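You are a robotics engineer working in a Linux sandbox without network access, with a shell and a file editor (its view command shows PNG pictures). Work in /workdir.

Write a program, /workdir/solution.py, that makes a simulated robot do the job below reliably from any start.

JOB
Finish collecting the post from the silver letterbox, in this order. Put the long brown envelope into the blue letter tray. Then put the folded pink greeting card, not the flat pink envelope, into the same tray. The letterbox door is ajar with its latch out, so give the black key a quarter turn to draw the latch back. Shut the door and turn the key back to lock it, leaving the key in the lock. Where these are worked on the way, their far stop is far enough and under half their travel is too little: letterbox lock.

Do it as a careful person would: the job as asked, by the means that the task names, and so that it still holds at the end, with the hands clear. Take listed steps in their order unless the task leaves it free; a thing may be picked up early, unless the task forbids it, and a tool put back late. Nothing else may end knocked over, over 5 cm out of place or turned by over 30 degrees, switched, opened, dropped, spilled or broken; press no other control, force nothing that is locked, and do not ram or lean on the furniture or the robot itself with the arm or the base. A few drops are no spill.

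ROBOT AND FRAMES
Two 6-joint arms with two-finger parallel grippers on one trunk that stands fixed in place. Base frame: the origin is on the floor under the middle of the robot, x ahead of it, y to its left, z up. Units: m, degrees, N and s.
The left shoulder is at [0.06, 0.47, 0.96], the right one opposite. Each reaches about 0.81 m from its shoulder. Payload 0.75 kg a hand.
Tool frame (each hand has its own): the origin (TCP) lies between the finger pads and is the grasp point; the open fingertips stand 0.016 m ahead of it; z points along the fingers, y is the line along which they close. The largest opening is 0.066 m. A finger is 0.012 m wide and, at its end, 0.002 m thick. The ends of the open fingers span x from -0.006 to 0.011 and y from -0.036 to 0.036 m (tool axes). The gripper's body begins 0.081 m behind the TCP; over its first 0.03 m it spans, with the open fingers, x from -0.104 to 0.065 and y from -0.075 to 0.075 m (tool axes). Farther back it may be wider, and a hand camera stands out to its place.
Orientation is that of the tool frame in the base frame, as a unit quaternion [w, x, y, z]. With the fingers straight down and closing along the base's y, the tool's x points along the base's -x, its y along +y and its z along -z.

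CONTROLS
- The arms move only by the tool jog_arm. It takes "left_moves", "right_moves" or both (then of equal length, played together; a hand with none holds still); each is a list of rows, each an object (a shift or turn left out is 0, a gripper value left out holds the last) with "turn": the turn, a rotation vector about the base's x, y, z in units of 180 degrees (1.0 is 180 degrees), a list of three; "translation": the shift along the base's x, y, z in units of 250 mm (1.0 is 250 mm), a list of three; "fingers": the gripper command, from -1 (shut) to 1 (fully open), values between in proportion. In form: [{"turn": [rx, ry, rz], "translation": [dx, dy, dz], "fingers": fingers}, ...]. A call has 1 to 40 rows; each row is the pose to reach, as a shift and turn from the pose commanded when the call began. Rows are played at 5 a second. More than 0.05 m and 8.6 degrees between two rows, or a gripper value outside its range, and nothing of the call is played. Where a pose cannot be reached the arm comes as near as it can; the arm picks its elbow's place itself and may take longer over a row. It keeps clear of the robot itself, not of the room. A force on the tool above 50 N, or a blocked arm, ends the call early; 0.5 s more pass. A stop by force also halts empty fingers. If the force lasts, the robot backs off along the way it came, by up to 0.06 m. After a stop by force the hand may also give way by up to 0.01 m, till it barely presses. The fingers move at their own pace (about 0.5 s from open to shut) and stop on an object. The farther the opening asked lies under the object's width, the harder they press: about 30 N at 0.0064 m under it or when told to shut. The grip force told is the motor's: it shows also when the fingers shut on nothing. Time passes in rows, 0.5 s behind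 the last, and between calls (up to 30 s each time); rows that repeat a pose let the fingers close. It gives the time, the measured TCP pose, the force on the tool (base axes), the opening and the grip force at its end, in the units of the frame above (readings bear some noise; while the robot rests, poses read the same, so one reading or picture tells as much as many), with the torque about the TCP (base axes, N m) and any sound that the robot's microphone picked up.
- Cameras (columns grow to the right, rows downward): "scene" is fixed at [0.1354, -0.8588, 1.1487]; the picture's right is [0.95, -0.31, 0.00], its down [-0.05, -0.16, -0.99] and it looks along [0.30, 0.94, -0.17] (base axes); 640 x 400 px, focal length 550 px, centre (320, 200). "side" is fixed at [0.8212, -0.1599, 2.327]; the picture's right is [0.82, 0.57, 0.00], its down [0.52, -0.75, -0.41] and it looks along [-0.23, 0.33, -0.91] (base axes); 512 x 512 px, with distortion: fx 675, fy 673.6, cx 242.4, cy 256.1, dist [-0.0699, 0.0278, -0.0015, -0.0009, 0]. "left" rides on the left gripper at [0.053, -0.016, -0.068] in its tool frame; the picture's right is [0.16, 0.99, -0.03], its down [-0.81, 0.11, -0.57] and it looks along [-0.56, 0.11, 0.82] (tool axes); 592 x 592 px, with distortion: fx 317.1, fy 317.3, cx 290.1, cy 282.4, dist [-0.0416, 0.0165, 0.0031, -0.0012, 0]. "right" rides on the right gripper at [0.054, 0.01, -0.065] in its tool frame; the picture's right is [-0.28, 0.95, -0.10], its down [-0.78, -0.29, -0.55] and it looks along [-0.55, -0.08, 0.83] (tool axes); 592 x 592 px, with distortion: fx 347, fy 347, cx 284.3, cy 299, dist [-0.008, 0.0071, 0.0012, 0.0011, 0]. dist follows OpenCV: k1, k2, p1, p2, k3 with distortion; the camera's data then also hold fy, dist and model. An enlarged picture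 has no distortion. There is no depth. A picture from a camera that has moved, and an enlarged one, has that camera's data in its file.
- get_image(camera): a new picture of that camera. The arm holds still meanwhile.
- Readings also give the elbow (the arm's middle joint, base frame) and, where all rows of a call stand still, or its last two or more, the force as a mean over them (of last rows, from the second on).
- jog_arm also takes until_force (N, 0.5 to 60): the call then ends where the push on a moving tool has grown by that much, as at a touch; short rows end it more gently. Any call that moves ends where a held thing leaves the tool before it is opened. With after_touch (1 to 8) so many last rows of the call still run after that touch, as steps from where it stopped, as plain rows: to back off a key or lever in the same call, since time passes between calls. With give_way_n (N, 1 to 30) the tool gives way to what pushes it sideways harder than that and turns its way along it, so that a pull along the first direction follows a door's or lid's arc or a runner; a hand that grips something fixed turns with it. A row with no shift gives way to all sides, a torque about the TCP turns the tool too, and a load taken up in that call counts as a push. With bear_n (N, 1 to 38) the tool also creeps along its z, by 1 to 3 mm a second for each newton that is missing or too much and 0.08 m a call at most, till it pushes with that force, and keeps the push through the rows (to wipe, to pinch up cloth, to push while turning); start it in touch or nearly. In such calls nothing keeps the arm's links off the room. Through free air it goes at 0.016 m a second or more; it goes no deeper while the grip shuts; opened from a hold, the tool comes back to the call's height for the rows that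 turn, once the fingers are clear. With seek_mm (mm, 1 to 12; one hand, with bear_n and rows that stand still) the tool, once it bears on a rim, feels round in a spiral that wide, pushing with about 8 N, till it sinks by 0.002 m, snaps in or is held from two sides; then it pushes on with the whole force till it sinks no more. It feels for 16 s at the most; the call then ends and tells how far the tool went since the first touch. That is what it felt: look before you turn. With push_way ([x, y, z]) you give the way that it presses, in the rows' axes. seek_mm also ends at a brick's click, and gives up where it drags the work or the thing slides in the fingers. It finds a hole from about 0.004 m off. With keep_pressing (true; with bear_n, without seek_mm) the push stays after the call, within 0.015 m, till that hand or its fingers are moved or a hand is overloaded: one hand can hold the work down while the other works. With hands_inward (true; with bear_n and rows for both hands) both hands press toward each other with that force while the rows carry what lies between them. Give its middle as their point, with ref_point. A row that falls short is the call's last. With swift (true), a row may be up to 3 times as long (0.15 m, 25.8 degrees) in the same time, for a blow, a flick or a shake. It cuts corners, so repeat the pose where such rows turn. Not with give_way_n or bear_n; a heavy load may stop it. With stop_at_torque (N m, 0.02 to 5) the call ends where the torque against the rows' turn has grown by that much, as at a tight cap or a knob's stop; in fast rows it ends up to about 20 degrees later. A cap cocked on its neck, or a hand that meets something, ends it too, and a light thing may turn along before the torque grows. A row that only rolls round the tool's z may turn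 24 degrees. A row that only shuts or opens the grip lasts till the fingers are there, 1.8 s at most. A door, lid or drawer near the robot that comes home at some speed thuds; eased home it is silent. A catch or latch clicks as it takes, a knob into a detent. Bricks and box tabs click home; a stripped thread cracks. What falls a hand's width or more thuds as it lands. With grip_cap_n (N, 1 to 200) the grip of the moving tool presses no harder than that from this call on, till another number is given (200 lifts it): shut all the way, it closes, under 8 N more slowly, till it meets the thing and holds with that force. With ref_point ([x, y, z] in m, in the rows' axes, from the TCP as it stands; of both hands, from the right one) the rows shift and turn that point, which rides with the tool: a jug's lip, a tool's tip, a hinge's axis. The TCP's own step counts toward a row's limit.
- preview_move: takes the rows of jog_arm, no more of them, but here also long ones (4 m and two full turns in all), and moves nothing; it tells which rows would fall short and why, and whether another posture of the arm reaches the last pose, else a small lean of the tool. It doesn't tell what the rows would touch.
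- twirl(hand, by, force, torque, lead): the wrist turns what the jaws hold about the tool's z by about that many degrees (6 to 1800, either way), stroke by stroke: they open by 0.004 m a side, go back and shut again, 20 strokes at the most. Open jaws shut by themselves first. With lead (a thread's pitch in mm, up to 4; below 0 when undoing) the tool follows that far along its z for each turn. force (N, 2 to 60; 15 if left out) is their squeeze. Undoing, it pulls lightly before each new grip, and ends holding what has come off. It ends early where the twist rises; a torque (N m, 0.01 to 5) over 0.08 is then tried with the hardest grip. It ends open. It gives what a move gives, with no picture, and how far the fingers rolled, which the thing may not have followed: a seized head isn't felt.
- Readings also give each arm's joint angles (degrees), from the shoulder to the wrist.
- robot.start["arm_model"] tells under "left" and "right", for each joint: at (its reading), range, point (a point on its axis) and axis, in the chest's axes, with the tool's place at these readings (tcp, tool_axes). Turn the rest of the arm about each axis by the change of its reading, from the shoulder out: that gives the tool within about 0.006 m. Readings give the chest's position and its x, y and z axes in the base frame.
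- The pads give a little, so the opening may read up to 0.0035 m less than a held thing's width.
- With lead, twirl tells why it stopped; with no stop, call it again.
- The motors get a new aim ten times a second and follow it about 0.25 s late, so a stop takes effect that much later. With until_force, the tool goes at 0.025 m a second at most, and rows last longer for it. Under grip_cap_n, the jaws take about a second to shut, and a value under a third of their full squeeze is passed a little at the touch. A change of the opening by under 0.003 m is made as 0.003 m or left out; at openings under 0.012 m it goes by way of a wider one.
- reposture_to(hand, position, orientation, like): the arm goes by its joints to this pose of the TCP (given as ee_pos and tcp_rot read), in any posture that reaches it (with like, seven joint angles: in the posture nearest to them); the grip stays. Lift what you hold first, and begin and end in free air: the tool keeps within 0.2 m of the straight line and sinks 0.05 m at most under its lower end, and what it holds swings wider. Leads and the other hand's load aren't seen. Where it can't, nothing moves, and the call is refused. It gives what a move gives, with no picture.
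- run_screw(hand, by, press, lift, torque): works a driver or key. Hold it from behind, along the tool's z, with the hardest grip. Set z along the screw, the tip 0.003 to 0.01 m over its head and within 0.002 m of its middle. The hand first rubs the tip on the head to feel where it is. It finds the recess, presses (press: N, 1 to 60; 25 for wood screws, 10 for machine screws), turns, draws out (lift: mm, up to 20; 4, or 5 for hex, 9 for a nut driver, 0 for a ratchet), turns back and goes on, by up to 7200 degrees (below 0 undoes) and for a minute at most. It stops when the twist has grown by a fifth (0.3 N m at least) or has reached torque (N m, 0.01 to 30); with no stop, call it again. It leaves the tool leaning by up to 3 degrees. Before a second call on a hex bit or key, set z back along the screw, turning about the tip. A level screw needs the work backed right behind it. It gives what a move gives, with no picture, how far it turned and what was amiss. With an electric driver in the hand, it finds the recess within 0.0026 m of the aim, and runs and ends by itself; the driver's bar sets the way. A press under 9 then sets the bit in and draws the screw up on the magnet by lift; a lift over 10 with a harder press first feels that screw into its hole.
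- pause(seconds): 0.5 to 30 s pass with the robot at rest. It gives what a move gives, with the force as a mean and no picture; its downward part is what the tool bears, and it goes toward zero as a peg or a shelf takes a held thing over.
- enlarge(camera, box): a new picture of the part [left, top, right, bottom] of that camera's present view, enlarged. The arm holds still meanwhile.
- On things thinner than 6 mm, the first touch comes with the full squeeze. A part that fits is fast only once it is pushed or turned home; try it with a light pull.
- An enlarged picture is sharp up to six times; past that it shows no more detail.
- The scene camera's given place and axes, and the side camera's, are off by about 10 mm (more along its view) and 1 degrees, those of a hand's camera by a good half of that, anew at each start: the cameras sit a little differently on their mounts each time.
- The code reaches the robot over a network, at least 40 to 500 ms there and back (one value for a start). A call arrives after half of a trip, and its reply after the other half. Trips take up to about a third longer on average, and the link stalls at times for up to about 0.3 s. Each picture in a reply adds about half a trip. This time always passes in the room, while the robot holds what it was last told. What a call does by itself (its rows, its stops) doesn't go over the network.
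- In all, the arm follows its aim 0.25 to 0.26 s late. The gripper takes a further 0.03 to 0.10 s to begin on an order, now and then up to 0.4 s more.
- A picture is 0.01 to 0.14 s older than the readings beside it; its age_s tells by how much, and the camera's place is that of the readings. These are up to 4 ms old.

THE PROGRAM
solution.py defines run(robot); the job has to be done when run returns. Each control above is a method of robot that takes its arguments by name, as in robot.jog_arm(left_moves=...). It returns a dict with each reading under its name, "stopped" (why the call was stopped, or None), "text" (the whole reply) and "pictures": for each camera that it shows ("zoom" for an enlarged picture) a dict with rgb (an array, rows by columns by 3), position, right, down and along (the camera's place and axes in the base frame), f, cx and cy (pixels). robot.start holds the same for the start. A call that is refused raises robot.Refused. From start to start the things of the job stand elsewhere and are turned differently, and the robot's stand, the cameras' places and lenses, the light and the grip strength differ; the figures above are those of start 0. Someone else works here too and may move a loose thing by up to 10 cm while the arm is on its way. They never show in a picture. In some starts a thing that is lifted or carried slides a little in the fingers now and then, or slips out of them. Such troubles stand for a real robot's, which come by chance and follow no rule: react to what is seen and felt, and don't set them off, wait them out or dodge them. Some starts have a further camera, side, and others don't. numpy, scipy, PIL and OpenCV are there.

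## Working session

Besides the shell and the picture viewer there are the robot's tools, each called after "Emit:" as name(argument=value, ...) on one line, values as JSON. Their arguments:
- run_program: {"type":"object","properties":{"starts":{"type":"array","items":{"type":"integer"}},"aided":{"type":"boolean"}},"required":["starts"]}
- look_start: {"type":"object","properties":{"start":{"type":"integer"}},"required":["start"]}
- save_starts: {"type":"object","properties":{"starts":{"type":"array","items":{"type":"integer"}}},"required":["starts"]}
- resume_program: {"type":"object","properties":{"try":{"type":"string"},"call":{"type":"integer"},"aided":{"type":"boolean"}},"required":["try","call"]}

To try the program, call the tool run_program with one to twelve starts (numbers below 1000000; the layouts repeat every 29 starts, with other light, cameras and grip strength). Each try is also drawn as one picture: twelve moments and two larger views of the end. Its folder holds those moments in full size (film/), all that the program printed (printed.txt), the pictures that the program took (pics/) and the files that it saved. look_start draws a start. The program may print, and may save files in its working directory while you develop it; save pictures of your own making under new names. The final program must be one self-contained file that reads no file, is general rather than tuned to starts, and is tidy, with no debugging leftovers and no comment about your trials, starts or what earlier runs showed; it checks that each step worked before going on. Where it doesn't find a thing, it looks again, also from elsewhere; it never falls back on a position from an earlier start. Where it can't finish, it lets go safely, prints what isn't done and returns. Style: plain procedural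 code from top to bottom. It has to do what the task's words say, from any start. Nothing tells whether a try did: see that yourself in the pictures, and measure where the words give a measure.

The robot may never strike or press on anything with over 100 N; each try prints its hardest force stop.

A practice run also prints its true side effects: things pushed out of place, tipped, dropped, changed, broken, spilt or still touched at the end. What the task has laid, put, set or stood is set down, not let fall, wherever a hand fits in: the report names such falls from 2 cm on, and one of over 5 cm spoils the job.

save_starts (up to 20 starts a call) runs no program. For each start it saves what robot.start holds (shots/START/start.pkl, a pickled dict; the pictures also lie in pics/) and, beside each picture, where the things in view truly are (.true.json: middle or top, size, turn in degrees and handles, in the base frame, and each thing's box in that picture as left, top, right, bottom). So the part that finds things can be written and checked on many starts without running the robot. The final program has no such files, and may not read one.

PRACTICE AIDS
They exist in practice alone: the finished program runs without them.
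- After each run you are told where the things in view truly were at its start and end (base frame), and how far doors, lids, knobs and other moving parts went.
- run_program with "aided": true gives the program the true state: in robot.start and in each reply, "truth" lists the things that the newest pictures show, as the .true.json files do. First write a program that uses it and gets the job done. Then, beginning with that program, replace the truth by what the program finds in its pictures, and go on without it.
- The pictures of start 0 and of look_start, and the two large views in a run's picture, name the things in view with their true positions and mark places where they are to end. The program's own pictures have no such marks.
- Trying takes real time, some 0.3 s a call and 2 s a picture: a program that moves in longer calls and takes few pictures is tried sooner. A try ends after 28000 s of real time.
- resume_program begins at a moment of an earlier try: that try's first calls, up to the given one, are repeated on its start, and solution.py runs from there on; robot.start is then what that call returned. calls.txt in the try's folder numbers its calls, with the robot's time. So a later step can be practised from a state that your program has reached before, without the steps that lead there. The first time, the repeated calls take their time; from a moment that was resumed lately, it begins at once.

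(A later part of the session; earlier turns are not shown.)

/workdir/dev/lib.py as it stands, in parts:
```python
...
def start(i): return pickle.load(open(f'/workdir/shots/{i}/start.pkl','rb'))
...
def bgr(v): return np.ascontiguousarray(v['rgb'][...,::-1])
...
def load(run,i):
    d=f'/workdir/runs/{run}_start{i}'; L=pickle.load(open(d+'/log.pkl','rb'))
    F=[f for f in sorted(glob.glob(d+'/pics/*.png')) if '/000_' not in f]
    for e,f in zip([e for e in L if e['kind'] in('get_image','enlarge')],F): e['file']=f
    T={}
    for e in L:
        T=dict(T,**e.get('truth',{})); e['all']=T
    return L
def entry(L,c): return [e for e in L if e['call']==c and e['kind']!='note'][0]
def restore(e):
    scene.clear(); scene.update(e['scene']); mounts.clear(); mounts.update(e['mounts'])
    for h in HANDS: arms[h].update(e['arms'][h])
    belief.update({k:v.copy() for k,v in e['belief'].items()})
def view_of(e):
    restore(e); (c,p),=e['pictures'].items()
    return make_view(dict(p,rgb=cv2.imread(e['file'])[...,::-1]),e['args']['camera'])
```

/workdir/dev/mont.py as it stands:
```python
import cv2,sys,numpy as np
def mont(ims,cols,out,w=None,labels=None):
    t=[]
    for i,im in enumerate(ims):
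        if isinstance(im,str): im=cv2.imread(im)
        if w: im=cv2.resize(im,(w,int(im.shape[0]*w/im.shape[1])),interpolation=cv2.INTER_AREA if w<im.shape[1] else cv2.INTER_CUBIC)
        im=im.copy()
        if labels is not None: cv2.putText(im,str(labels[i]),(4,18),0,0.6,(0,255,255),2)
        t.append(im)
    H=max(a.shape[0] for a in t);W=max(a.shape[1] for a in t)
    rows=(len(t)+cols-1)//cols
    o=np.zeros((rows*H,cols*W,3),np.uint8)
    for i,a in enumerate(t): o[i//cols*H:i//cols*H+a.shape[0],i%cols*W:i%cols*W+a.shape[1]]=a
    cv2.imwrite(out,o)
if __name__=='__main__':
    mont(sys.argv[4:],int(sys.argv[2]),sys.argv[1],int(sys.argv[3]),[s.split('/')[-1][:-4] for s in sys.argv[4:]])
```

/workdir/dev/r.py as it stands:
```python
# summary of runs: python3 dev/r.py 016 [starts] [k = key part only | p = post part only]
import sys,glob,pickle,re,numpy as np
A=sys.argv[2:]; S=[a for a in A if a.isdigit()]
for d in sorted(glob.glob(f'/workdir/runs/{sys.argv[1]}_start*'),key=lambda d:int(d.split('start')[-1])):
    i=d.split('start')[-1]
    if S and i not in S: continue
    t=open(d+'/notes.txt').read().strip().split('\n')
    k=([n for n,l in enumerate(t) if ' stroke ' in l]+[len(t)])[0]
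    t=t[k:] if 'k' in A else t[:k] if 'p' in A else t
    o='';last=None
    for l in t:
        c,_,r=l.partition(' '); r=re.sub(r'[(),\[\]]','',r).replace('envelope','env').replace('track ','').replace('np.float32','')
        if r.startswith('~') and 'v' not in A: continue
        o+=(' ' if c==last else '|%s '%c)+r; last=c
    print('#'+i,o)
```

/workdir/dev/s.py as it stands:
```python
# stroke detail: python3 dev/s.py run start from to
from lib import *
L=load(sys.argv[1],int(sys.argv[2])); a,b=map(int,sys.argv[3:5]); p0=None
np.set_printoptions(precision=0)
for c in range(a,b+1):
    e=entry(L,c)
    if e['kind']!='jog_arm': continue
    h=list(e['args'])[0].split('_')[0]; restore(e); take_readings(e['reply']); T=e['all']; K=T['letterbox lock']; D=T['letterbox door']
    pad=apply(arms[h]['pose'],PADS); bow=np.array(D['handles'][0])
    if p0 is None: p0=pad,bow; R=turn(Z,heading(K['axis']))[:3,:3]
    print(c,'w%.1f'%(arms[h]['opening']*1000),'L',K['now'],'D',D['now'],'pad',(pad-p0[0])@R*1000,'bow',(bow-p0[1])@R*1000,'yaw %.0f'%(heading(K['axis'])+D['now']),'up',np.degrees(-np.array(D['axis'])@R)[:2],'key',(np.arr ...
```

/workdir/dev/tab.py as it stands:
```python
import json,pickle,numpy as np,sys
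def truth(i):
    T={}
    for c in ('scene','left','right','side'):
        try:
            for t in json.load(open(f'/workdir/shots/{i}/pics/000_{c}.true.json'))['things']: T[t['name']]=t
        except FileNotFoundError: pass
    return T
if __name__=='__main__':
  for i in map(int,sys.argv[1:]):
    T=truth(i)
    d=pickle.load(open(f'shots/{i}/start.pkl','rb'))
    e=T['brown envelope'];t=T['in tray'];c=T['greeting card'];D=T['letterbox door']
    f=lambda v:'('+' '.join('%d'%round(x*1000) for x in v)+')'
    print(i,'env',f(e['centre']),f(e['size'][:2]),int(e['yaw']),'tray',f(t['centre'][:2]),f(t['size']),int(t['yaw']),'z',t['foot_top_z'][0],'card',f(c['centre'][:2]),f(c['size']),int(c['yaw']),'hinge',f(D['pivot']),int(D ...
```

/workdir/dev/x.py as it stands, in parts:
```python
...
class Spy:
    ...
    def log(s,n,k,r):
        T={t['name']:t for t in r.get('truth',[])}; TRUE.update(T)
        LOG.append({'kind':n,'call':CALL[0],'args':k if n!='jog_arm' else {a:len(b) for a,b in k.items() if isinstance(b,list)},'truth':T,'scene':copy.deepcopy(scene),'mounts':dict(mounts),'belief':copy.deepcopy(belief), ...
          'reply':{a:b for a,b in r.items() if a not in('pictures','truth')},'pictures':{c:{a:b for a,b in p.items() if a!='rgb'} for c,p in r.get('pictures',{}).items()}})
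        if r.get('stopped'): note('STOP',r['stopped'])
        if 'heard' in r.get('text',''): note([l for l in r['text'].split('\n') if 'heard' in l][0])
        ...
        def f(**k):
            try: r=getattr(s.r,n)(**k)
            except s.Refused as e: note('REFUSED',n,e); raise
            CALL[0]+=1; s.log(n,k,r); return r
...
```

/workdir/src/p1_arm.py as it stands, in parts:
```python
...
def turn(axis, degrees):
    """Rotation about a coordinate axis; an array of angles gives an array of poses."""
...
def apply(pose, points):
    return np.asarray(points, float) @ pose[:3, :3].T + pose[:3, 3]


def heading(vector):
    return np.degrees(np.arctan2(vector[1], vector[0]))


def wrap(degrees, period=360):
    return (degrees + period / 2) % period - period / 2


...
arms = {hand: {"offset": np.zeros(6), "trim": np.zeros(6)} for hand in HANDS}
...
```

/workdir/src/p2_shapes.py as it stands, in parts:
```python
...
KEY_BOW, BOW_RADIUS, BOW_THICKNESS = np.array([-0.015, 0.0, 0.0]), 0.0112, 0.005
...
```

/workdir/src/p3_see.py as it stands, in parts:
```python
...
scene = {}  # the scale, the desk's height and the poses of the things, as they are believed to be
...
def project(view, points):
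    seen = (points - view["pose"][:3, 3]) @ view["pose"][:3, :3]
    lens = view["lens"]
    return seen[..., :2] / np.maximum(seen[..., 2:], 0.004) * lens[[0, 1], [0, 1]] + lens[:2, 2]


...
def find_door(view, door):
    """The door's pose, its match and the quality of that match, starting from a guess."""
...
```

```bash
cd /workdir && for i in 119 122 126; do python3 dev/r.py 024 $i k | sed -E 's/door [0-9.]+( -?[0-9]+){6}( chi[0-9]+)?//g; s/ASTRAY[^|]*//g; s/STOP stopped in row [0-9]+ (left|right) hand: the held thing left[^|]*/SLIP/g; s/ ajar [-0-9.]+//g; s/heard: //g; s/\|[0-9]+ t/ t/g; s/ D-?0\.[0-9]//g; s/\.[0-9] D/ D/g'; done
```

```text
#119 |131 stroke left 12 12 0 0 99 105.8|134  BOX 26.0 5.5 L0 D25.0 stroke left 20 10 0 -6 99 107.5 push left 1.2 35|138 stroke left 0 0 0 0 144 2.0|141  BOX 13.0 6.6 L0 D12.6 stroke left 0 0 0 0 144 2.0|143 |145  KEY -3 3 19 L0 D12.6|147 |149 |152  KEY -6 0 17 L0 D12.6 stroke left 0 0 0 0 144 2.1|154  BOX 13.0 6.2 L0 D12.6 stroke left 0 0 0 0 144 2.1|156 |158  KEY -3 3 17 L0 D12.6|160 |162 |165  KEY -6 3 18 L0 D12.6 stroke left 0 0 0 0 144 2.0|167  BOX 13.0 7.1 L0 D12.6 stroke left 0 0 0 0 144 2.0|169 |171  KEY -3 3 18 L0 D12.6|173 |175 |178  KEY -3 0 17 L0 D12.6 stroke left 0 0 0 0 144 2.0|180  BOX 13.0 5.3 L0 D12.6 stroke left 0 0 0 0 144 2.1|182 |184  KEY -3 0 18 L0 D12.6|190 held 0.0048 t21 w5.0 L0 D8.6 t45 w8.5 L3 D6.2 T1 t62 w9.0 L20 D6.2 T2 t78 w7.8 L39 D6.2 T2 t99 w7.6 L62 D7.9 t114 w7.8 L77 D7.5 t119 w8.3 L79 D6.7 t124 w8.7 L83 D5.8 t129 w9.0 L87 D5.2|206  KEY 87 0 16 L88 D6.5 stroke left -6 -6 6 6 -54 1.2|208  BOX 6.5 15.1 L88 D6.5 stroke left 0 0 0 0 -54 1.3|211  KEY 87 0 17 L88 D6.5|214 held 0.0046 thud t63 w5.5 L88.6 t39 w6.9 L71.2 t15 w7.6 L50.1 t-7 w8.0 L31.5 t-26 w8.1 L31.4 T2|221 SLIP|225  KEY 30 3 15 L31.4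 stroke left 6 6 0 0 -54 0.1|228  BOX 0.5 21.8 L31.4 stroke left 6 6 0 0 -54 0.1|231  KEY 33 0 14 L31.4|235 held 0.0046 t9 w5.0 L31.8 t-10 w7.1 L26.2 t-22 w7.1 L14.2 t-27 w7.3 L9.6 t-32 w7.3 L4.6|247  KEY 9 18 14 L1.8 stroke left 0 0 0 0 -54 0.1|249  BOX 0.5 18.8 L1.8 stroke left 6 6 0 0 -54 0.1|252  KEY 0 3 21 L1.8|255 held 0.0048 t-8 w4.6 L1.8 t-13 w4.6 L1.8 t-18 w4.8 L1.8|265  KEY 9 18 13 L1.8 stroke left 0 0 0 0 -54 0.0|267  BOX 0.5 19.4 L1.8 stroke left 0 0 0 0 -54 0.0|270  KEY 15 18 11 L1.8|273 held 0.0048 t-8 w4.6 L1.9 t-13 w4.6 L1.9 T1 t-18 w4.8 L1.8 T1|283  KEY 9 18 12 L1.8 stroke left 0 0 0 0 -54 0.0|285  BOX 0.0 18.0 L1.8 stroke left 0 0 0 0 -54 0.0|288  KEY 0 6 18 L1.8|292 held 0.0046 t-8 w4.6 L1.8 t-13 w4.6 L1.8 t-18 w4.8 L1.8|302  KEY 12 18 11 L1.7 stroke left 0 0 0 0 -54 0.0|304  BOX 0.5 18.5 L1.8 stroke left 0 0 0 0 -54 0.0|307  KEY 0 3 18 L1.8|312 held 0.0046 t-8 w4.6 L1.8 t-13 w4.6 L1.8 t-18 w4.8 L1.8|322  KEY 3 18 14 L1.8 stroke left 0 0 0 0 -54 0.0|324  BOX 0.5 15.5 L1.8 stroke left 0 0 0 0 -54 0.0|327  KEY 0 18 17 L1.8|330 held 0.0046 t-8 w4.6 L1.8 t-13 w4.6 L1.7 t-18 w4.9 L1.7|340  KEY 3 15 14 L1.7|342 
#122 |55 stroke right 6 6 6 0 144 0.9|57  BOX 25.5 3.8 L0 D25.0 stroke right 6 6 6 0 144 0.9|60  KEY 3 0 18 L0 D25.0|63 held 0.0049 t27 w4.6 L17 D12.3 t51 w4.6 L38 D12.0 t75 w4.3 L63 D11.9 t98 w4.3 L86 D12.0 t103 w4.3 L90 D12.3 t108 w4.6 L90 D12.5|76  KEY 96 0 17 L90 D12.0 stroke right -6 -6 6 0 -54 0.6|78  BOX 12.5 4.1 L90 D12.0 stroke right -6 -6 0 0 -34 0.6|81  KEY 93 0 15 L90 D12.0|84 held 0.0043 thud t69 w4.3 L80.7 t45 w4.3 L57.4 t21 w4.3 L33.7 t-3 w4.3 L9.8 t-8 w4.3 L5.0 t-13 w4.3 L-0.0 t-18 w4.6 L-0.0 T1|98  KEY 0 6 18 L0.0 stroke right -6 -6 6 0 -54 0.4|101  BOX 0.5 31.3 L0.1 stroke right -6 -6 6 0 -54 0.4|104  KEY -3 6 18 L0.1|112 held 0.0046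 t-8 w4.3 L0.1 t-13 w4.3 L0.0 t-18 w4.9 L-0.0|122  KEY 0 15 19 L0.0 stroke right -6 -6 6 0 -54 0.4|124  BOX 0.0 24.9 L0.0 stroke right -6 -6 6 0 -54 0.4|127  KEY -3 12 18 L0.0|131 held 0.0049 t-8 w4.3 L-0.0 t-13 w4.6 L-0.0 t-18 w4.6 L-0.0|141  KEY -3 18 16 L0.0 stroke right -6 -6 6 0 -54 0.5|143  BOX 0.5 19.0 L0.0 stroke right -6 -6 6 0 -54 0.4|146  KEY 0 15 17 L0.0|149 held 0.0049 t-8 w4.3 L0.1 t-13 w4.3 L-0.0 t-18 w4.6 L-0.0|159  KEY 0 3 17 L0.0 stroke right -6 -6 6 0 144 0.6|162  BOX 0.0 16.6 L0.0
#126 |76 stroke left 20 10 6 0 144 4.4|78  BOX 25.5 4.4 L0 D25.0 stroke left 20 10 6 0 144 4.7 push left 0.5 21|82 stroke left 6 6 6 0 144 0.8|84  BOX 13.5 4.6 L0 D13.0 stroke left 6 6 6 0 144 0.9|87  KEY -3 0 15 L0 D13.0|90 held 0.0042 t21 w4.2 L6 D13.1 t45 w4.2 L28 D13.2 t69 w4.2 L52 D12.9 t93 w4.2 L76 D13.1 t98 w4.2 L81 D13.0 t103 w4.2 L86 D13.1 t108 w4.2 L90 D13.2|104  KEY 90 0 16 L90 D13.4 stroke left -6 -6 6 0 -54 1.0|106  BOX 13.5 4.0 L90 D13.4 stroke left -6 -6 6 6 -54 1.2|109  KEY 90 0 16 L90 D13.4|112 held 0.0038 thud t66 w4.2 L84.0 t42 w4.2 L60.4 t18 w4.2 L36.3 T1 t-6 w4.2 L11.3 T1 t-11 w4.5 L5.6 T1 t-16 w4.5 L0.8 T1|125  KEY 15 12 9 L0.8 stroke left 6 6 6 0 -54 0.2|128  BOX 0.5 18.2 L0.8 stroke left 6 6 6 0 -54 0.2|131  KEY 0 3 17 L0.8|134 held 0.0042 t-8 w3.8 L0.8 t-13 w3.8 L0.8 t-18 w4.2 L-0.0|144  KEY 12 15 10 L0.0 stroke left 6 6 6 0 -54 0.2|146  BOX 0.5 19.8 L0.0 stroke left 6 6 6 0 -54 0.2|149  KEY -3 3 17 L0.1|152 held 0.0042 t-8 w3.8 L0.1 t-13 w3.8 L0.0 t-18 w4.2 L-0.0|162  KEY 15 15 11 L0.0 stroke left 6 6 6 0 -54 0.2|164  BOX 0.5 18.1 L0.0 stroke left 6 6 6 0 -54 0.2|167  KEY 0 3 18 L0.1|171 held 0.0042 t-8 w3.8 L0.1 t-13 w3.8 L0.1 t-18 w4.2 L-0.0|181  KEY 6 15 11 L0.0 stroke left 6 6 6 0 -54 0.2|183  BOX 1.0 14.7 L0.0 stroke left 6 6 6 0 -54 0.2|186  KEY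 6 9 14 L0.0|189 held 0.0042 t-8 w3.8 L0.0 t-13 w4.2 L-0.0 t-18 w4.2 L-0.0|199  KEY 9 12 12 L0.0 stroke left 6 6 6 0 -54 0.3|201  BOX 0.0 18.7 L0.0 stroke left 6 6 6 0 -54 0.3|204  KEY 0 9 17 L0.0|208 held 0.0042 t-8 w3.8 L-0.0 t-13 w4.2 L-0.0 T1 t-18 w4.2 L-0.0 T1|218  KEY 0 9 14 L0.0 stroke left 6 6 6 0 -54 0.3|220  BOX 0.0 17.5 L0.0 stroke left 6 6 6 0 -54 0.3|223  KEY 0 9 15 L0.1|227 held 0.0042 t-8 w3.8 L0.0 t-13 w4.2 L-0.0 t-18 w4.2 L-0.0 T1|237  KEY 0 9 14 L0.0
```

```bash
cd /workdir && cat > dev/a28.py <<'E'
# key looks: crops + truth.  python3 dev/a28.py run:start[:from] ...
from lib import *
ims=[];labs=[]
for a in sys.argv[1:]:
    run,i,*f=a.split(':'); L=load(run,int(i))
    for n in [e for e in L if e['kind']=='note' and e['text'].startswith('KEY') and (not f or int(f[0])<=e['call']<=int(f[1]))]:
        e=entry(L,n['call']); v=view_of(e); K=e['all']['letterbox lock']; k=e['all']['black key']
        off=(np.array(k['centre'])-K['pivot'])@turn(Z,heading(K['axis']))[:3,:3]*1000
        door,_,q=find_door(v,scene['door'])
        c=project(v,apply(door,KEY_BOW*scene['scale']))
        im=cv2.getRectSubPix(bgr(v),(180,180),tuple(c)); im=np.uint8(255*(im/255)**0.6)
        ims.append(im); labs.append('%s:%d %s|%.0f'%(i,n['call'],' '.join(n['text'].split()[1:4]),off[0]))
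mont(ims,6,'tmp/m.png',230,labs)
E
python3 dev/a28.py 024:119:247:290 024:122:98:130 024:126:125:170 023:0:100:130
```

```text
(no output)
```

View /workdir/tmp/m.png

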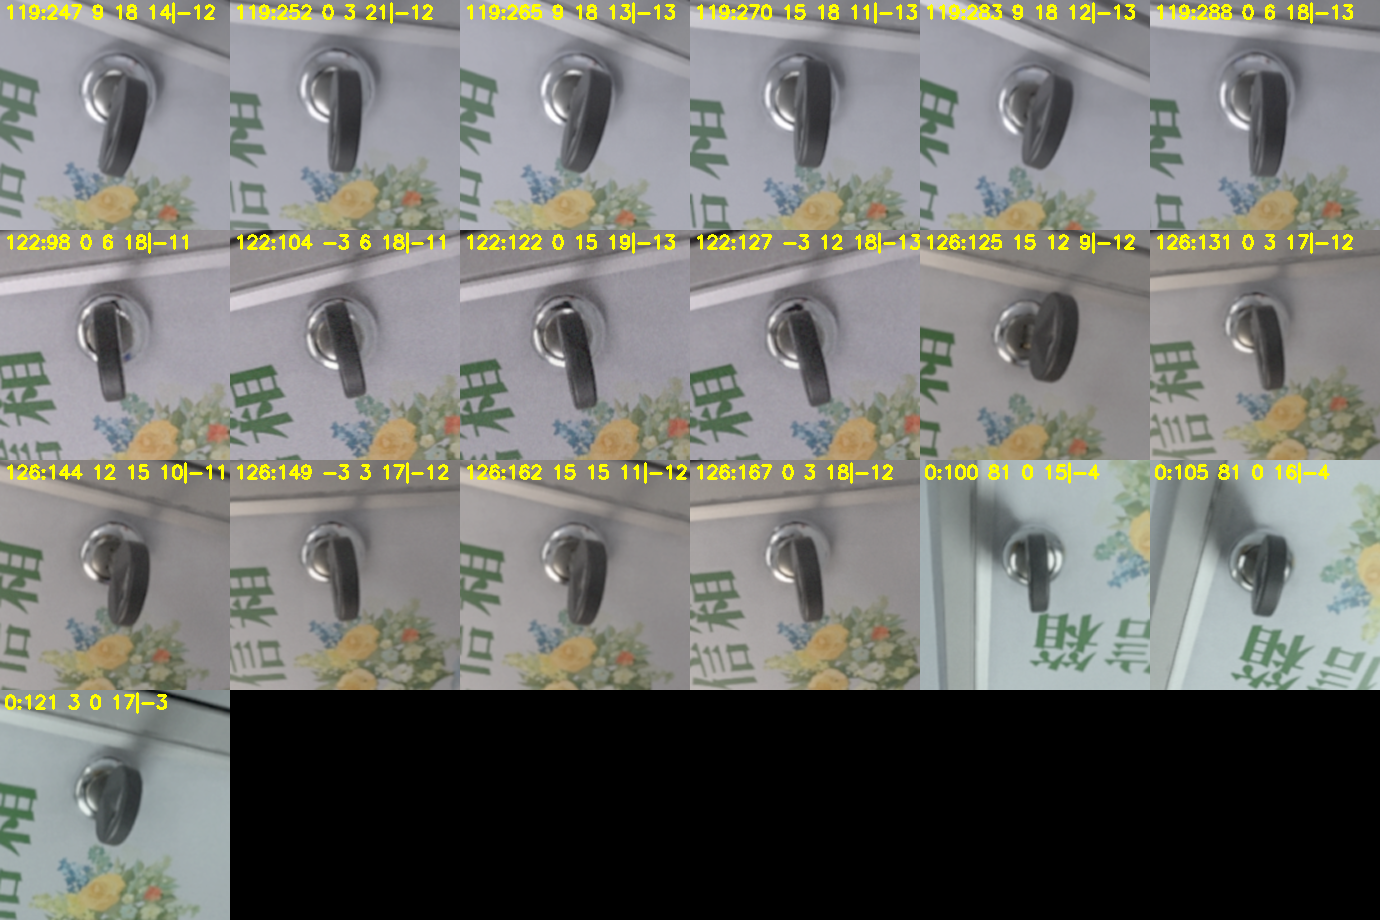

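```bash
cd /workdir && python3 dev/s.py 024 126 110 144; python3 dev/s.py 024 122 84 122 | tail -32
```

```text
110 w34.9 L 90.0 D 13.4 pad [0. 0. 0.] bow [0. 0. 0.] yaw 40 up [0. 0.] key [-2.  0. -1.] kyaw -1 hyaw 5 91
111 w34.9 L 90.0 D 13.4 pad [39.  4. -2.] bow [0. 0. 0.] yaw 40 up [0. 0.] key [-2.  0. -1.] kyaw -1 hyaw 7 91
112 w3.8 L 90.0 D 13.0 pad [39.  3. -3.] bow [0. 0. 0.] yaw 40 up [0. 0.] key [-2.  0. -1.] kyaw 3 hyaw 6 91
113 w3.8 L 90.0 D -0.0 pad [70.  4. -3.] bow [31. -0.  0.] yaw 41 up [0. 0.] key [-2. -1. -1.] kyaw 4 hyaw 7 92
114 w4.2 L 84.0 D -0.0 pad [72.  2. -3.] bow [34. -2.  0.] yaw 46 up [0. 0.] key [-3.  0.  0.] kyaw -0 hyaw -1 69
115 w4.2 L 60.4 D -0.0 pad [73.  2. -2.] bow [34. -3.  0.] yaw 47 up [0. 0.] key [-2. -1.  0.] kyaw -1 hyaw -5 45
116 w4.2 L 36.3 D -0.0 pad [73.  1.  0.] bow [34. -3.  1.] yaw 47 up [1. 0.] key [-3.  0.  0.] kyaw -2 hyaw -8 21
117 w4.2 L 11.3 D -0.0 pad [72.  1.  1.] bow [34. -3.  1.] yaw 47 up [1. 0.] key [-3.  0.  0.] kyaw -2 hyaw -11 3
118 w4.5 L 5.6 D 0.2 pad [73.  2.  2.] bow [34. -3.  2.] yaw 47 up [2. 1.] key [-1.  0.  0.] kyaw -3 hyaw -12 9
119 w4.5 L 0.8 D 0.2 pad [73.  2.  2.] bow [34. -3.  2.] yaw 47 up [2. 1.] key [-2.  1.  0.] kyaw -3 hyaw -12 13
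120 w4.2 L 0.8 D -0.0 pad [73.  1.  1.] bow [34. -3.  1.] yaw 47 up [1. 0.] key [-3.  0.  1.] kyaw -2 hyaw -11 4
121 w5.1 L 0.7 D -0.0 pad [73.  1.  1.] bow [34. -3.  1.] yaw 47 up [1. 0.] key [-3.  0.  1.] kyaw -2 hyaw -11 4
122 w25.3 L 0.7 D 0.2 pad [73.  1.  1.] bow [33. -4.  0.] yaw 47 up [0. 0.] key [-9. -0. -1.] kyaw 2 hyaw -10 4
123 w25.3 L 0.7 D 0.2 pad [34. -6.  6.] bow [33. -4.  0.] yaw 47 up [0. 0.] key [-12.  -3.  -2.] kyaw 12 hyaw -11 6
124 w65.6 L 0.8 D 0.2 pad [34. -5.  6.] bow [33. -4.  0.] yaw 47 up [0. 0.] key [-12.  -3.  -2.] kyaw 12 hyaw -10 6
126 w65.6 L 0.8 D 0.2 pad [-168. -212.  324.] bow [33. -4.  0.] yaw 47 up [0. 0.] key  None None
127 w65.6 L 0.8 D 0.2 pad [-78. -26. 216.] bow [33. -4.  0.] yaw 47 up [0. 0.] key [-12.  -3.  -2.] kyaw 11 hyaw 9 6
129 w65.6 L 0.8 D 0.2 pad [ 19. -26.  51.] bow [33. -4.  0.] yaw 47 up [0. 0.] key [-12.  -3.  -2.] kyaw 11 hyaw 7 6
130 w65.6 L 0.8 D 0.2 pad [ 33. -20.   1.] bow [33. -4.  0.] yaw 47 up [0. 0.] key [-12.  -3.  -2.] kyaw 11 hyaw 7 6
132 w34.6 L 0.8 D 0.2 pad [ 33. -21.  -1.] bow [33. -4.  0.] yaw 47 up [0. 0.] key [-12.  -3.  -2.] kyaw 11 hyaw 7 6
133 w34.6 L 0.8 D 0.2 pad [66. -3. -1.] bow [33. -4.  0.] yaw 47 up [0. 0.] key [-12.  -3.  -2.] kyaw 11 hyaw 5 6
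134 w4.2 L 0.8 D 0.0 pad [66. -3. -1.] bow [33. -3.  0.] yaw 47 up [0. 0.] key [-11.  -2.   0.] kyaw 11 hyaw 5 2
135 w3.8 L 0.8 D -0.0 pad [71. -3.  0.] bow [36. -4.  0.] yaw 48 up [0. 0.] key [-12.  -3.   0.] kyaw 12 hyaw 6 3
136 w3.8 L 0.8 D -0.0 pad [72. -3.  1.] bow [38. -4.  0.] yaw 49 up [0. 0.] key [-11.  -2.   1.] kyaw 10 hyaw 5 7
137 w3.8 L 0.8 D -0.0 pad [72. -2.  1.] bow [38. -4.  0.] yaw 49 up [0. 0.] key [-11.  -2.   1.] kyaw 10 hyaw 4 11
138 w4.2 L -0.0 D -0.0 pad [73. -2.  1.] bow [38. -4.  0.] yaw 49 up [0. 0.] key [-12.  -1.   1.] kyaw 9 hyaw 4 14
139 w3.8 L -0.0 D -0.0 pad [72. -2.  0.] bow [38. -4.  0.] yaw 49 up [0. 0.] key [-11.  -2.   1.] kyaw 10 hyaw 5 4
140 w5.1 L -0.0 D -0.0 pad [72. -3.  0.] bow [38. -4.  0.] yaw 49 up [0. 0.] key [-11.  -2.   0.] kyaw 10 hyaw 5 4
141 w25.0 L 0.0 D 0.0 pad [72. -2.  0.] bow [38. -4.  0.] yaw 49 up [0. 0.] key [-11.  -2.  -2.] kyaw 8 hyaw 5 6
142 w25.0 L 0.0 D 0.0 pad [ 38. -18.   2.] bow [38. -4.  0.] yaw 49 up [0. 0.] key [-11.  -2.  -2.] kyaw 8 hyaw 5 6
143 w65.9 L 0.0 D 0.0 pad [ 38. -18.   1.] bow [38. -4.  0.] yaw 49 up [0. 0.] key [-11.  -2.  -2.] kyaw 8 hyaw 5 6
87 w4.3 L 57.4 D -0.0 pad [40. -2.  1.] bow [40. -1.  0.] yaw -48 up [0. 0.] key [-2. -1.  0.] kyaw 1 hyaw -4 46
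88 w4.3 L 33.7 D 0.1 pad [39. -2.  2.] bow [39. -1.  0.] yaw -48 up [0. 0.] key [-3. -0.  0.] kyaw 0 hyaw -5 22
89 w4.3 L 9.8 D 0.0 pad [38. -2.  3.] bow [39. -1.  0.] yaw -48 up [0. 0.] key [-2.  1.  0.] kyaw 0 hyaw -6 2
90 w4.3 L 5.0 D -0.0 pad [38. -2.  3.] bow [40. -1.  0.] yaw -48 up [0. 0.] key [-2.  1.  0.] kyaw 0 hyaw -5 7
91 w4.3 L -0.0 D -0.0 pad [38. -2.  3.] bow [39. -1.  0.] yaw -48 up [0. 0.] key [-3. -0.  0.] kyaw 0 hyaw -5 12
92 w4.6 L -0.0 D 0.2 pad [38. -0.  5.] bow [39.  0.  2.] yaw -48 up [-0.  1.] key [-2.  1.  0.] kyaw 0 hyaw -5 15
93 w4.3 L -0.0 D 0.0 pad [38. -1.  3.] bow [39.  0.  0.] yaw -48 up [0. 0.] key [-2.  1.  0.] kyaw 0 hyaw -5 5
94 w5.2 L -0.0 D -0.0 pad [39. -1.  3.] bow [40. -0.  0.] yaw -48 up [0. 0.] key [-1. -0.  0.] kyaw 0 hyaw -5 5
95 w25.2 L 0.0 D 0.1 pad [39. -1.  3.] bow [39.  0.  0.] yaw -49 up [0. 0.] key [-11.   1.  -1.] kyaw -1 hyaw -5 4
96 w25.2 L 0.0 D 0.0 pad [ 0. -9.  4.] bow [40. -0.  0.] yaw -48 up [0. 0.] key [-11.   0.  -1.] kyaw 1 hyaw -5 4
97 w66.1 L 0.0 D 0.0 pad [ 1. -8.  4.] bow [40. -0.  0.] yaw -48 up [0. 0.] key [-11.   0.  -1.] kyaw 1 hyaw -5 4
99 w66.1 L 0.0 D 0.0 pad [-280.  115.  356.] bow [40. -0.  0.] yaw -48 up [0. 0.] key  None None
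100 w66.1 L 0.1 D 0.0 pad [-185.    8.  182.] bow [40. -0.  0.] yaw -48 up [0. 0.] key [-11.   0.  -1.] kyaw 1 hyaw 28 4
102 w66.1 L 0.1 D 0.0 pad [-16.  -7.  56.] bow [40. -0.  0.] yaw -48 up [0. 0.] key [-11.  -1.  -1.] kyaw 1 hyaw -7 4
103 w66.1 L 0.1 D 0.0 pad [-2. -5.  4.] bow [40. -0.  0.] yaw -48 up [0. 0.] key [-11.  -1.  -1.] kyaw 1 hyaw -7 4
105 w35.1 L 0.1 D 0.0 pad [-2. -5.  3.] bow [40. -0.  0.] yaw -48 up [0. 0.] key [-11.  -1.  -1.] kyaw 1 hyaw -7 4
106 w35.1 L 0.1 D 0.0 pad [32. -4. -3.] bow [40. -0.  0.] yaw -48 up [0. 0.] key [-11.  -1.  -1.] kyaw 1 hyaw -6 4
107 w35.1 L 0.1 D 0.0 pad [33. -3. -2.] bow [40. -0.  0.] yaw -48 up [0. 0.] key [-11.  -1.  -1.] kyaw 1 hyaw -6 4
108 w35.1 L 0.1 D 0.0 pad [33. -2. -2.] bow [40. -0.  0.] yaw -48 up [0. 0.] key [-11.  -1.  -1.] kyaw 1 hyaw -6 4
109 w35.1 L 0.1 D 0.0 pad [33. -3. -2.] bow [40. -0.  0.] yaw -48 up [0. 0.] key [-11.  -1.  -1.] kyaw 1 hyaw -6 4
110 w35.1 L 0.1 D 0.0 pad [33. -3. -2.] bow [40. -0.  0.] yaw -48 up [0. 0.] key [-11.  -1.  -1.] kyaw 1 hyaw -6 4
111 w35.1 L 0.1 D 0.0 pad [33. -3. -1.] bow [40. -0.  0.] yaw -48 up [0. 0.] key [-11.  -1.  -1.] kyaw 1 hyaw -6 4
112 w4.6 L 0.1 D 0.1 pad [33. -3.  1.] bow [39.  0.  0.] yaw -49 up [0. 0.] key [-11.  -1.   0.] kyaw 2 hyaw -6 1
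113 w4.3 L 0.1 D -0.0 pad [44. -1.  1.] bow [45. -0.  0.] yaw -47 up [0. 0.] key [-6. -0.  0.] kyaw 2 hyaw -5 2
114 w4.3 L 0.1 D -0.0 pad [44. -1.  2.] bow [45. -0.  0.] yaw -47 up [0. 0.] key [-6. -0.  0.] kyaw 2 hyaw -7 5
115 w4.3 L 0.0 D -0.0 pad [44. -1.  1.] bow [45. -0.  0.] yaw -47 up [0. 0.] key [-6. -0.  0.] kyaw 2 hyaw -7 9
116 w4.9 L -0.0 D -0.0 pad [44. -1.  1.] bow [45. -0.  0.] yaw -47 up [0. 0.] key [-6. -0.  0.] kyaw 1 hyaw -7 14
117 w4.3 L 0.0 D -0.0 pad [44. -1.  1.] bow [45. -0.  0.] yaw -47 up [0. 0.] key [-6. -0.  0.] kyaw 2 hyaw -6 2
118 w5.5 L -0.0 D -0.0 pad [44. -1.  1.] bow [45. -0.  0.] yaw -47 up [0. 0.] key [-6. -0.  0.] kyaw 1 hyaw -6 2
119 w24.6 L 0.0 D 0.1 pad [44. -0.  0.] bow [45. -0.  0.] yaw -47 up [0. 0.] key [-13.   1.  -1.] kyaw -2 hyaw -6 5
120 w24.6 L 0.0 D 0.1 pad [ 6. -8.  5.] bow [45. -0.  0.] yaw -47 up [0. 0.] key [-13.   1.  -1.] kyaw -2 hyaw -6 5
121 w66.1 L 0.0 D 0.1 pad [ 7. -8.  5.] bow [45. -0.  0.] yaw -47 up [0. 0.] key [-13.   1.  -1.] kyaw -2 hyaw -6 5
```

```bash
cd /workdir && cat > dev/a29.py <<'E'
# key releases
from lib import *
import os,re
np.set_printoptions(precision=0)
for d in sorted(glob.glob('/workdir/runs/0*_start*')):
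    run,i=re.findall(r'(\d+)_start(\d+)',d)[0]
    if run not in sys.argv[1:] or not os.path.exists(d+'/log.pkl'): continue
    L=[e for e in load(run,int(i)) if e['kind']=='jog_arm']
    for a,b,c in zip(L,L[1:],L[2:]):
        h=list(b['args'])[0].split('_')[0]
        if 0.003<a['reply'][h+'_grip_width']<0.012 and b['reply'][h+'_grip_width']>0.012 and a['all']['letterbox lock']['now']<20:
            o=[]
            for e in (a,b,c):
                K=e['all']['letterbox lock']; k=e['all']['black key']; R=turn(Z,heading(K['axis']))[:3,:3]
                o.append('%s t%s y%.0f'%((np.array(k['centre'])-K['pivot'])@R*1000,k['tilt'],wrap(k['yaw']-heading(K['axis']),180)))
            restore(b); P=arms[h]['pose']
            print(run,i,b['call'],'L',a['all']['letterbox lock']['now'],'w%.1f'%(a['reply'][h+'_grip_width']*1000),'hyaw %.0f pitch %.0f roll %.0f'%(heading(P[:,2])-heading(K['axis']),-np.degrees(P[2,2]),np.degrees(P[2,0])),' | '.join(o))
E
python3 dev/a29.py 019 023 024; python3 - <<'E'
import sys; sys.path.insert(0,'/workdir/dev')
from lib import *
L=load('024',122); print(L[0]['truth']['black key'],L[0]['truth']['letterbox lock'])
E
```

```text
019 2 106 L -0.0 w4.9 hyaw -3 pitch 7 roll 8 [-3.  1.  1.] t7 y-4 | [-3.  1.  0.] t2 y-1 | [-3.  1.  0.] t2 y-1
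019 22 116 L -0.0 w4.8 hyaw 1 pitch 0 roll 11 [-4.  1.  0.] t10 y0 | [-13.   1.  -2.] t5 y-1 | [-14.  -2.  -2.] t6 y11
019 4 187 L -0.0 w4.9 hyaw -1 pitch 7 roll 5 [-2.  0.  1.] t5 y-3 | [-12.   1.  -1.] t5 y-2 | [-13.   1.  -1.] t6 y-2
023 0 118 L 4.8 w5.8 hyaw -6 pitch 6 roll 5 [-3.  0.  0.] t4 y-1 | [-3.  0.  0.] t5 y1 | [-3.  0.  0.] t5 y1
023 1 122 L 1.2 w5.6 hyaw -3 pitch 1 roll 6 [-3. -0.  0.] t6 y-2 | [-2. -0.  0.] t2 y-2 | [-2. -0.  0.] t2 y-2
023 17 280 L -0.0 w5.8 hyaw -2 pitch 0 roll 5 [-2.  1.  0.] t5 y-1 | [-2.  1.  0.] t2 y0 | [-2.  1.  0.] t2 y0
023 2 74 L -0.0 w5.4 hyaw -14 pitch 4 roll 4 [-3. -0.  0.] t3 y-2 | [-3. -0.  0.] t2 y-2 | [-3. -0.  0.] t2 y-2
023 7 105 L 0.4 w5.5 hyaw -18 pitch 7 roll -3 [-2.  0.  0.] t4 y1 | [-2.  0. -1.] t2 y1 | [-2.  0. -1.] t2 y1
023 75 110 L -0.0 w5.7 hyaw -0 pitch 1 roll 5 [-3.  0.  1.] t5 y-2 | [-3.  0.  0.] t2 y0 | [-3.  0.  0.] t2 y0
024 1013 128 L 0.1 w5.2 hyaw -0 pitch 0 roll 5 [-2. -1.  0.] t5 y0 | [-3.  0.  0.] t2 y1 | [-3.  0.  0.] t2 y1
024 1020 118 L 7.7 w5.6 hyaw -8 pitch 6 roll -5 [-2.  0.  0.] t6 y-1 | [-2.  0.  0.] t8 y-1 | [-2.  0.  0.] t8 y-1
024 118 149 L 3.7 w5.6 hyaw -22 pitch 5 roll 3 [-2.  1.  0.] t2 y-2 | [-1. -0.  0.] t4 y-1 | [-1. -0.  0.] t4 y-1
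024 119 244 L 4.0 w5.6 hyaw 6 pitch -2 roll 3 [-2. -0.  0.] t2 y2 | [-12.  -2.  -1.] t5 y5 | [-12.  -2.  -1.] t5 y5
024 119 262 L 1.8 w5.5 hyaw 5 pitch -2 roll 4 [-11.  -2.   0.] t4 y7 | [-13.  -2.  -1.] t5 y8 | [-13.  -2.  -1.] t5 y8
024 119 280 L 1.8 w5.6 hyaw -4 pitch 0 roll 5 [-13.  -0.   1.] t5 y2 | [-13.  -1.  -1.] t5 y2 | [-13.  -1.  -1.] t5 y2
024 119 299 L 1.7 w5.5 hyaw -1 pitch -2 roll 4 [-10.   0.   0.] t4 y2 | [-12.  -2.  -1.] t5 y8 | [-12.  -2.  -1.] t5 y8
024 119 319 L 1.8 w5.5 hyaw -2 pitch -2 roll 4 [-12.  -2.   0.] t3 y7 | [-12.   1.  -1.] t5 y-5 | [-12.   1.  -1.] t5 y-4
024 119 337 L 1.7 w5.5 hyaw -3 pitch -0 roll 4 [-10.   1.   0.] t4 y-6 | [-10.   0.  -1.] t4 y-4 | [-10.   0.  -1.] t4 y-4
024 122 95 L -0.0 w5.2 hyaw -5 pitch -1 roll 5 [-1. -0.  0.] t5 y0 | [-11.   1.  -1.] t4 y-1 | [-11.   0.  -1.] t4 y1
024 122 119 L -0.0 w5.5 hyaw -6 pitch 5 roll 2 [-6. -0.  0.] t2 y1 | [-13.   1.  -1.] t5 y-2 | [-13.   1.  -1.] t5 y-2
024 122 138 L -0.0 w5.5 hyaw -7 pitch 5 roll 4 [-6.  1.  0.] t3 y-3 | [-12.   1.  -1.] t4 y-4 | [-12.   1.  -1.] t4 y-4
024 122 156 L -0.0 w5.5 hyaw -8 pitch 5 roll 4 [-6.  1.  0.] t3 y-6 | [-11.  -1.  -1.] t4 y2 | [-11.  -1.  -1.] t4 y2
024 126 122 L 0.7 w5.1 hyaw -11 pitch 6 roll 3 [-3.  0.  1.] t4 y-2 | [-9. -0. -1.] t4 y2 | [-12.  -3.  -2.] t6 y12
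024 126 141 L -0.0 w5.1 hyaw 5 pitch 5 roll 4 [-11.  -2.   0.] t4 y10 | [-11.  -2.  -2.] t6 y8 | [-11.  -2.  -2.] t6 y8
024 126 159 L -0.0 w5.1 hyaw 4 pitch 4 roll 4 [-12.  -2.   0.] t3 y10 | [-12.  -2.  -2.] t6 y8 | [-12.  -2.  -2.] t6 y9
024 126 178 L -0.0 w4.8 hyaw 5 pitch 5 roll 5 [-12.  -1.   0.] t5 y8 | [-12.  -1.  -2.] t5 y6 | [-12.  -1.  -2.] t5 y6
024 126 196 L -0.0 w4.8 hyaw 4 pitch 6 roll 5 [-11.  -1.   1.] t6 y4 | [-11.  -1.  -1.] t5 y4 | [-11.  -1.  -1.] t5 y4
024 126 215 L -0.0 w5.1 hyaw 3 pitch 6 roll 5 [-9.  0.  1.] t5 y0 | [-9.  0. -1.] t4 y0 | [-9.  0. -1.] t4 y0
024 126 234 L -0.0 w5.1 hyaw 4 pitch 6 roll 5 [-10.  -0.   1.] t6 y-2 | [-10.  -0.  -1.] t4 y-2 | [-10.  -0.  -1.] t4 y-2
024 136 131 L 1.5 w5.8 hyaw -4 pitch 6 roll 5 [-2.  1.  1.] t5 y-2 | [-2.  1.  0.] t3 y-1 | [-2.  1.  0.] t3 y-1
024 2045 136 L 4.0 w5.3 hyaw -2 pitch 6 roll 4 [-3.  0.  1.] t4 y-3 | [-3.  0.  0.] t5 y-1 | [-3.  0.  0.] t5 y-1
{'name': 'black key', 'centre': [0.376, -0.445, 0.842], 'size': [0.039, 0.023, 0.005], 'yaw': -76.0, 'tilt': 2, 'foot_top_z': [0.838, 0.845]} {'name': 'letterbox lock', 'centre': [0.372, -0.462, 0.842], 'moves': 'turns', 'axis': [0.25, -0.97, 0.0], 'pivot': [0.376, -0.447, 0.842], 'now': 0.0, 'shut_open': [0.0, 90.0]}
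```

```bash
cd /workdir && grep -n "" runs/024_start122/calls.txt | sed -n '92,98p' | cut -c1-200; cat > solution.py <<'E'
import numpy as np
def show(r,t):
    T={x['name']:x for x in r['truth']}; K=T['letterbox lock']; k=T['black key']; a=np.array(K['axis']); d=np.array(k['centre'])-K['pivot']
    print(t,'w%.1f'%(r['right_grip_width']*1000),'%.0f %.0f'%(d@a*1000,d[2]*1000),k['tilt'],end=' | ')
def run(robot):
    show(robot.start,'s')
    for w in (0.008,0.011,0.014,0.017,0.025):
        show(robot.jog_arm(right_moves=[{'fingers':2*w/0.066-1}]),w)
E
```

```text
92:92 187.0 s jog_arm
93:93 188.4 s jog_arm
94:94 189.6 s jog_arm
95:95 191.1 s jog_arm
96:96 193.1 s jog_arm
97:97 194.3 s jog_arm
98:98 194.5 s get_image
```

Emit:
resume_program(try="024_start122", call=94, aided=true)

```text
start 122: the program ran to its end; ended at 196 s after 5 calls; force stops 0; side effects: the hand isn't clear of letterbox lock; brown envelope was let fall 2 cm into its place; picture: runs/025_start122/film.png
truly, at the start (base frame, m): brown envelope middle [0.506, -0.494, 0.988], turned -141.0 degrees; in tray middle [0.652, -0.117, 0.734], turned 48.0 degrees; greeting card middle [0.263, -0.233, 0.775], turned -168.0 degrees; letterbox lock middle [0.372, -0.462, 0.842], turned to 0.0 degrees (shut 0.0, open 90.0); letterbox door middle [0.433, -0.439, 0.837], turned to 25.0 degrees (shut 0.0, open 112.0); black key middle [0.376, -0.445, 0.842], turned -76.0 degrees; letterbox middle [0.477, -0.505, 0.845], turned -141.0 degrees
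truly, at the end (base frame, m): brown envelope middle [0.683, -0.149, 0.707], turned -38.0 degrees; in tray middle [0.651, -0.116, 0.734], turned 48.0 degrees; greeting card middle [0.66, -0.105, 0.735], turned 87.0 degrees; letterbox lock middle [0.41, -0.526, 0.842], turned to 0.0 degrees (shut 0.0, open 90.0); letterbox door middle [0.454, -0.477, 0.837], turned to 0.0 degrees (shut 0.0, open 112.0); black key middle [0.403, -0.505, 0.841], turned -51.0 degrees; letterbox middle [0.483, -0.51, 0.845], turned -138.0 degrees; rubber stamp middle [0.505, -0.705, 0.74], turned -142.0 degrees; desk calendar middle [0.701, -0.558, 0.765], turned 23.0 degrees; ink pad middle [0.161, -0.735, 0.71], turned -170.0 degrees
truly, parts that move: letterbox lock turns from 0 (shut) to 90 (open) degrees: 0 at the start, 0 to 90 on the way, 0 at the end; letterbox door turns from 0 (shut) to 112 (open) degrees: 25 at the start, -0 to 25 on the way, 0 at the end; cabinet door turns from 0 (shut) to 115 (open) degrees: 0 at the start, 0 to 0 on the way, 0 at the end
s w5.2 -1 0 5 | 0.008 w8.4 -7 -1 3 | 0.011 w11.6 -7 -1 3 | 0.014 w14.5 -7 -1 3 | 0.017 w17.4 -7 -1 3 | 0.025 w25.5 -7 -1 3 |
```

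```bash
cd /workdir && cat > solution.py <<'E'
import numpy as np
P=[]
def show(r,t):
    T={x['name']:x for x in r['truth']}; K=T['letterbox lock']; k=T['black key']; a=np.array(K['axis']); d=np.array(k['centre'])-K['pivot']
    p=np.array(r['right_ee_pos']); P.append(p)
    print(t,'w%.1f'%(r['right_grip_width']*1000),'%.0f %.0f'%(d@a*1000,d[2]*1000),k['tilt'],'h %.1f %.1f'%((p-P[0])@a*1000,(p-P[0])[2]*1000),end=' | '); return a
def run(robot):
    a=show(robot.start,'s')
    for i in range(3):
        show(robot.jog_arm(right_moves=[{'translation':list(-a*0.0015/0.25)}]*2),'back')
    for w in (0.025,):
        show(robot.jog_arm(right_moves=[{'fingers':2*w/0.066-1}]),w)
E
```

```text
(no output)
```

Emit:
resume_program(try="024_start122", call=94, aided=true)

```text
start 122: the program ran to its end; ended at 194 s after 4 calls; force stops 0; side effects: the hand isn't clear of letterbox lock; brown envelope was let fall 2 cm into its place; picture: runs/026_start122/film.png
truly, at the start (base frame, m): brown envelope middle [0.506, -0.494, 0.988], turned -141.0 degrees; in tray middle [0.652, -0.117, 0.734], turned 48.0 degrees; greeting card middle [0.263, -0.233, 0.775], turned -168.0 degrees; letterbox lock middle [0.372, -0.462, 0.842], turned to 0.0 degrees (shut 0.0, open 90.0); letterbox door middle [0.433, -0.439, 0.837], turned to 25.0 degrees (shut 0.0, open 112.0); black key middle [0.376, -0.445, 0.842], turned -76.0 degrees; letterbox middle [0.477, -0.505, 0.845], turned -141.0 degrees
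truly, at the end (base frame, m): brown envelope middle [0.683, -0.149, 0.707], turned -38.0 degrees; in tray middle [0.651, -0.116, 0.734], turned 48.0 degrees; greeting card middle [0.66, -0.105, 0.735], turned 87.0 degrees; letterbox lock middle [0.409, -0.525, 0.842], turned to 0.0 degrees (shut 0.0, open 90.0); letterbox door middle [0.454, -0.476, 0.837], turned to 0.0 degrees (shut 0.0, open 112.0); black key middle [0.399, -0.502, 0.841], turned -45.0 degrees; letterbox middle [0.483, -0.509, 0.845], turned -139.0 degrees; rubber stamp middle [0.505, -0.705, 0.74], turned -142.0 degrees; desk calendar middle [0.701, -0.558, 0.765], turned 23.0 degrees; ink pad middle [0.161, -0.735, 0.71], turned -170.0 degrees
truly, parts that move: letterbox lock turns from 0 (shut) to 90 (open) degrees: 0 at the start, 0 to 0 on the way, 0 at the end; letterbox door turns from 0 (shut) to 112 (open) degrees: 25 at the start, -0 to 25 on the way, 0 at the end
s w5.2 -1 0 5 h 0.0 0.0 | back w5.2 -1 0 5 h -0.1 0.0 | back w5.2 -3 0 5 h -1.4 0.1 | back w5.2 -3 0 5 h -3.5 -0.3 | 0.025 w25.2 -11 -1 4 h -4.2 -0.3 |
```

```bash
cd /workdir && sed -i "s/{'translation':list(-a\*0.0015\/0.25)}/{'turn':list(a*1.7\/180)}/" solution.py
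```

```text
(no output)
```

Emit:
resume_program(try="024_start122", call=94, aided=true)

```text
start 122: the program ran to its end; ended at 194 s after 4 calls; force stops 0; side effects: the hand isn't clear of letterbox lock; brown envelope was let fall 2 cm into its place; picture: runs/027_start122/film.png
truly, at the start (base frame, m): brown envelope middle [0.506, -0.494, 0.988], turned -141.0 degrees; in tray middle [0.652, -0.117, 0.734], turned 48.0 degrees; greeting card middle [0.263, -0.233, 0.775], turned -168.0 degrees; letterbox lock middle [0.372, -0.462, 0.842], turned to 0.0 degrees (shut 0.0, open 90.0); letterbox door middle [0.433, -0.439, 0.837], turned to 25.0 degrees (shut 0.0, open 112.0); black key middle [0.376, -0.445, 0.842], turned -76.0 degrees; letterbox middle [0.477, -0.505, 0.845], turned -141.0 degrees
truly, at the end (base frame, m): brown envelope middle [0.683, -0.149, 0.707], turned -38.0 degrees; in tray middle [0.651, -0.116, 0.734], turned 48.0 degrees; greeting card middle [0.66, -0.105, 0.735], turned 87.0 degrees; letterbox lock middle [0.41, -0.526, 0.842], turned to 0.0 degrees (shut 0.0, open 90.0); letterbox door middle [0.454, -0.477, 0.837], turned to 0.0 degrees (shut 0.0, open 112.0); black key middle [0.406, -0.509, 0.842], turned -48.0 degrees; letterbox middle [0.483, -0.51, 0.845], turned -138.0 degrees; rubber stamp middle [0.505, -0.705, 0.74], turned -142.0 degrees; desk calendar middle [0.701, -0.558, 0.765], turned 23.0 degrees; ink pad middle [0.161, -0.735, 0.71], turned -170.0 degrees
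truly, parts that move: letterbox lock turns from 0 (shut) to 90 (open) degrees: 0 at the start, 0 to 0 on the way, 0 at the end; letterbox door turns from 0 (shut) to 112 (open) degrees: 25 at the start, -0 to 25 on the way, 0 at the end
s w5.2 -1 0 5 h 0.0 0.0 | back w5.2 -1 0 4 h 0.0 0.0 | back w5.2 -2 0 2 h 0.0 -0.4 | back w5.2 -2 0 2 h -0.4 -1.0 | 0.025 w25.2 -2 0 2 h -0.2 -2.1 |
```

```bash
cd /workdir
cat > solution.py <<'E'
import numpy as np
P=[]
def show(r,t):
    T={x['name']:x for x in r['truth']}; K=T['letterbox lock']; k=T['black key']; a=np.array(K['axis']); d=np.array(k['centre'])-K['pivot']
    p=np.array(r['left_ee_pos']); P.append(p)
    print(t,'w%.1f'%(r['left_grip_width']*1000),'%.0f %.0f'%(d@a*1000,d[2]*1000),k['tilt'],k['yaw'],'h %.1f %.1f'%((p-P[0])@a*1000,(p-P[0])[2]*1000),end=' | '); return a
def run(robot):
    a=show(robot.start,'s')
    show(robot.jog_arm(left_moves=[{'fingers':-1}]*3,grip_cap_n=2),'soft')
    for i in range(3):
        show(robot.jog_arm(left_moves=[{'translation':list(a*0.003/0.25)}]*2),'in')
    for t in (6,-12,6):
        show(robot.jog_arm(left_moves=[{'turn':list(a*t/180)}]*2),'tw')
    for w in (0.025,):
        show(robot.jog_arm(left_moves=[{'fingers':2*w/0.066-1}]),w)
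E
```

```text
(no output)
```

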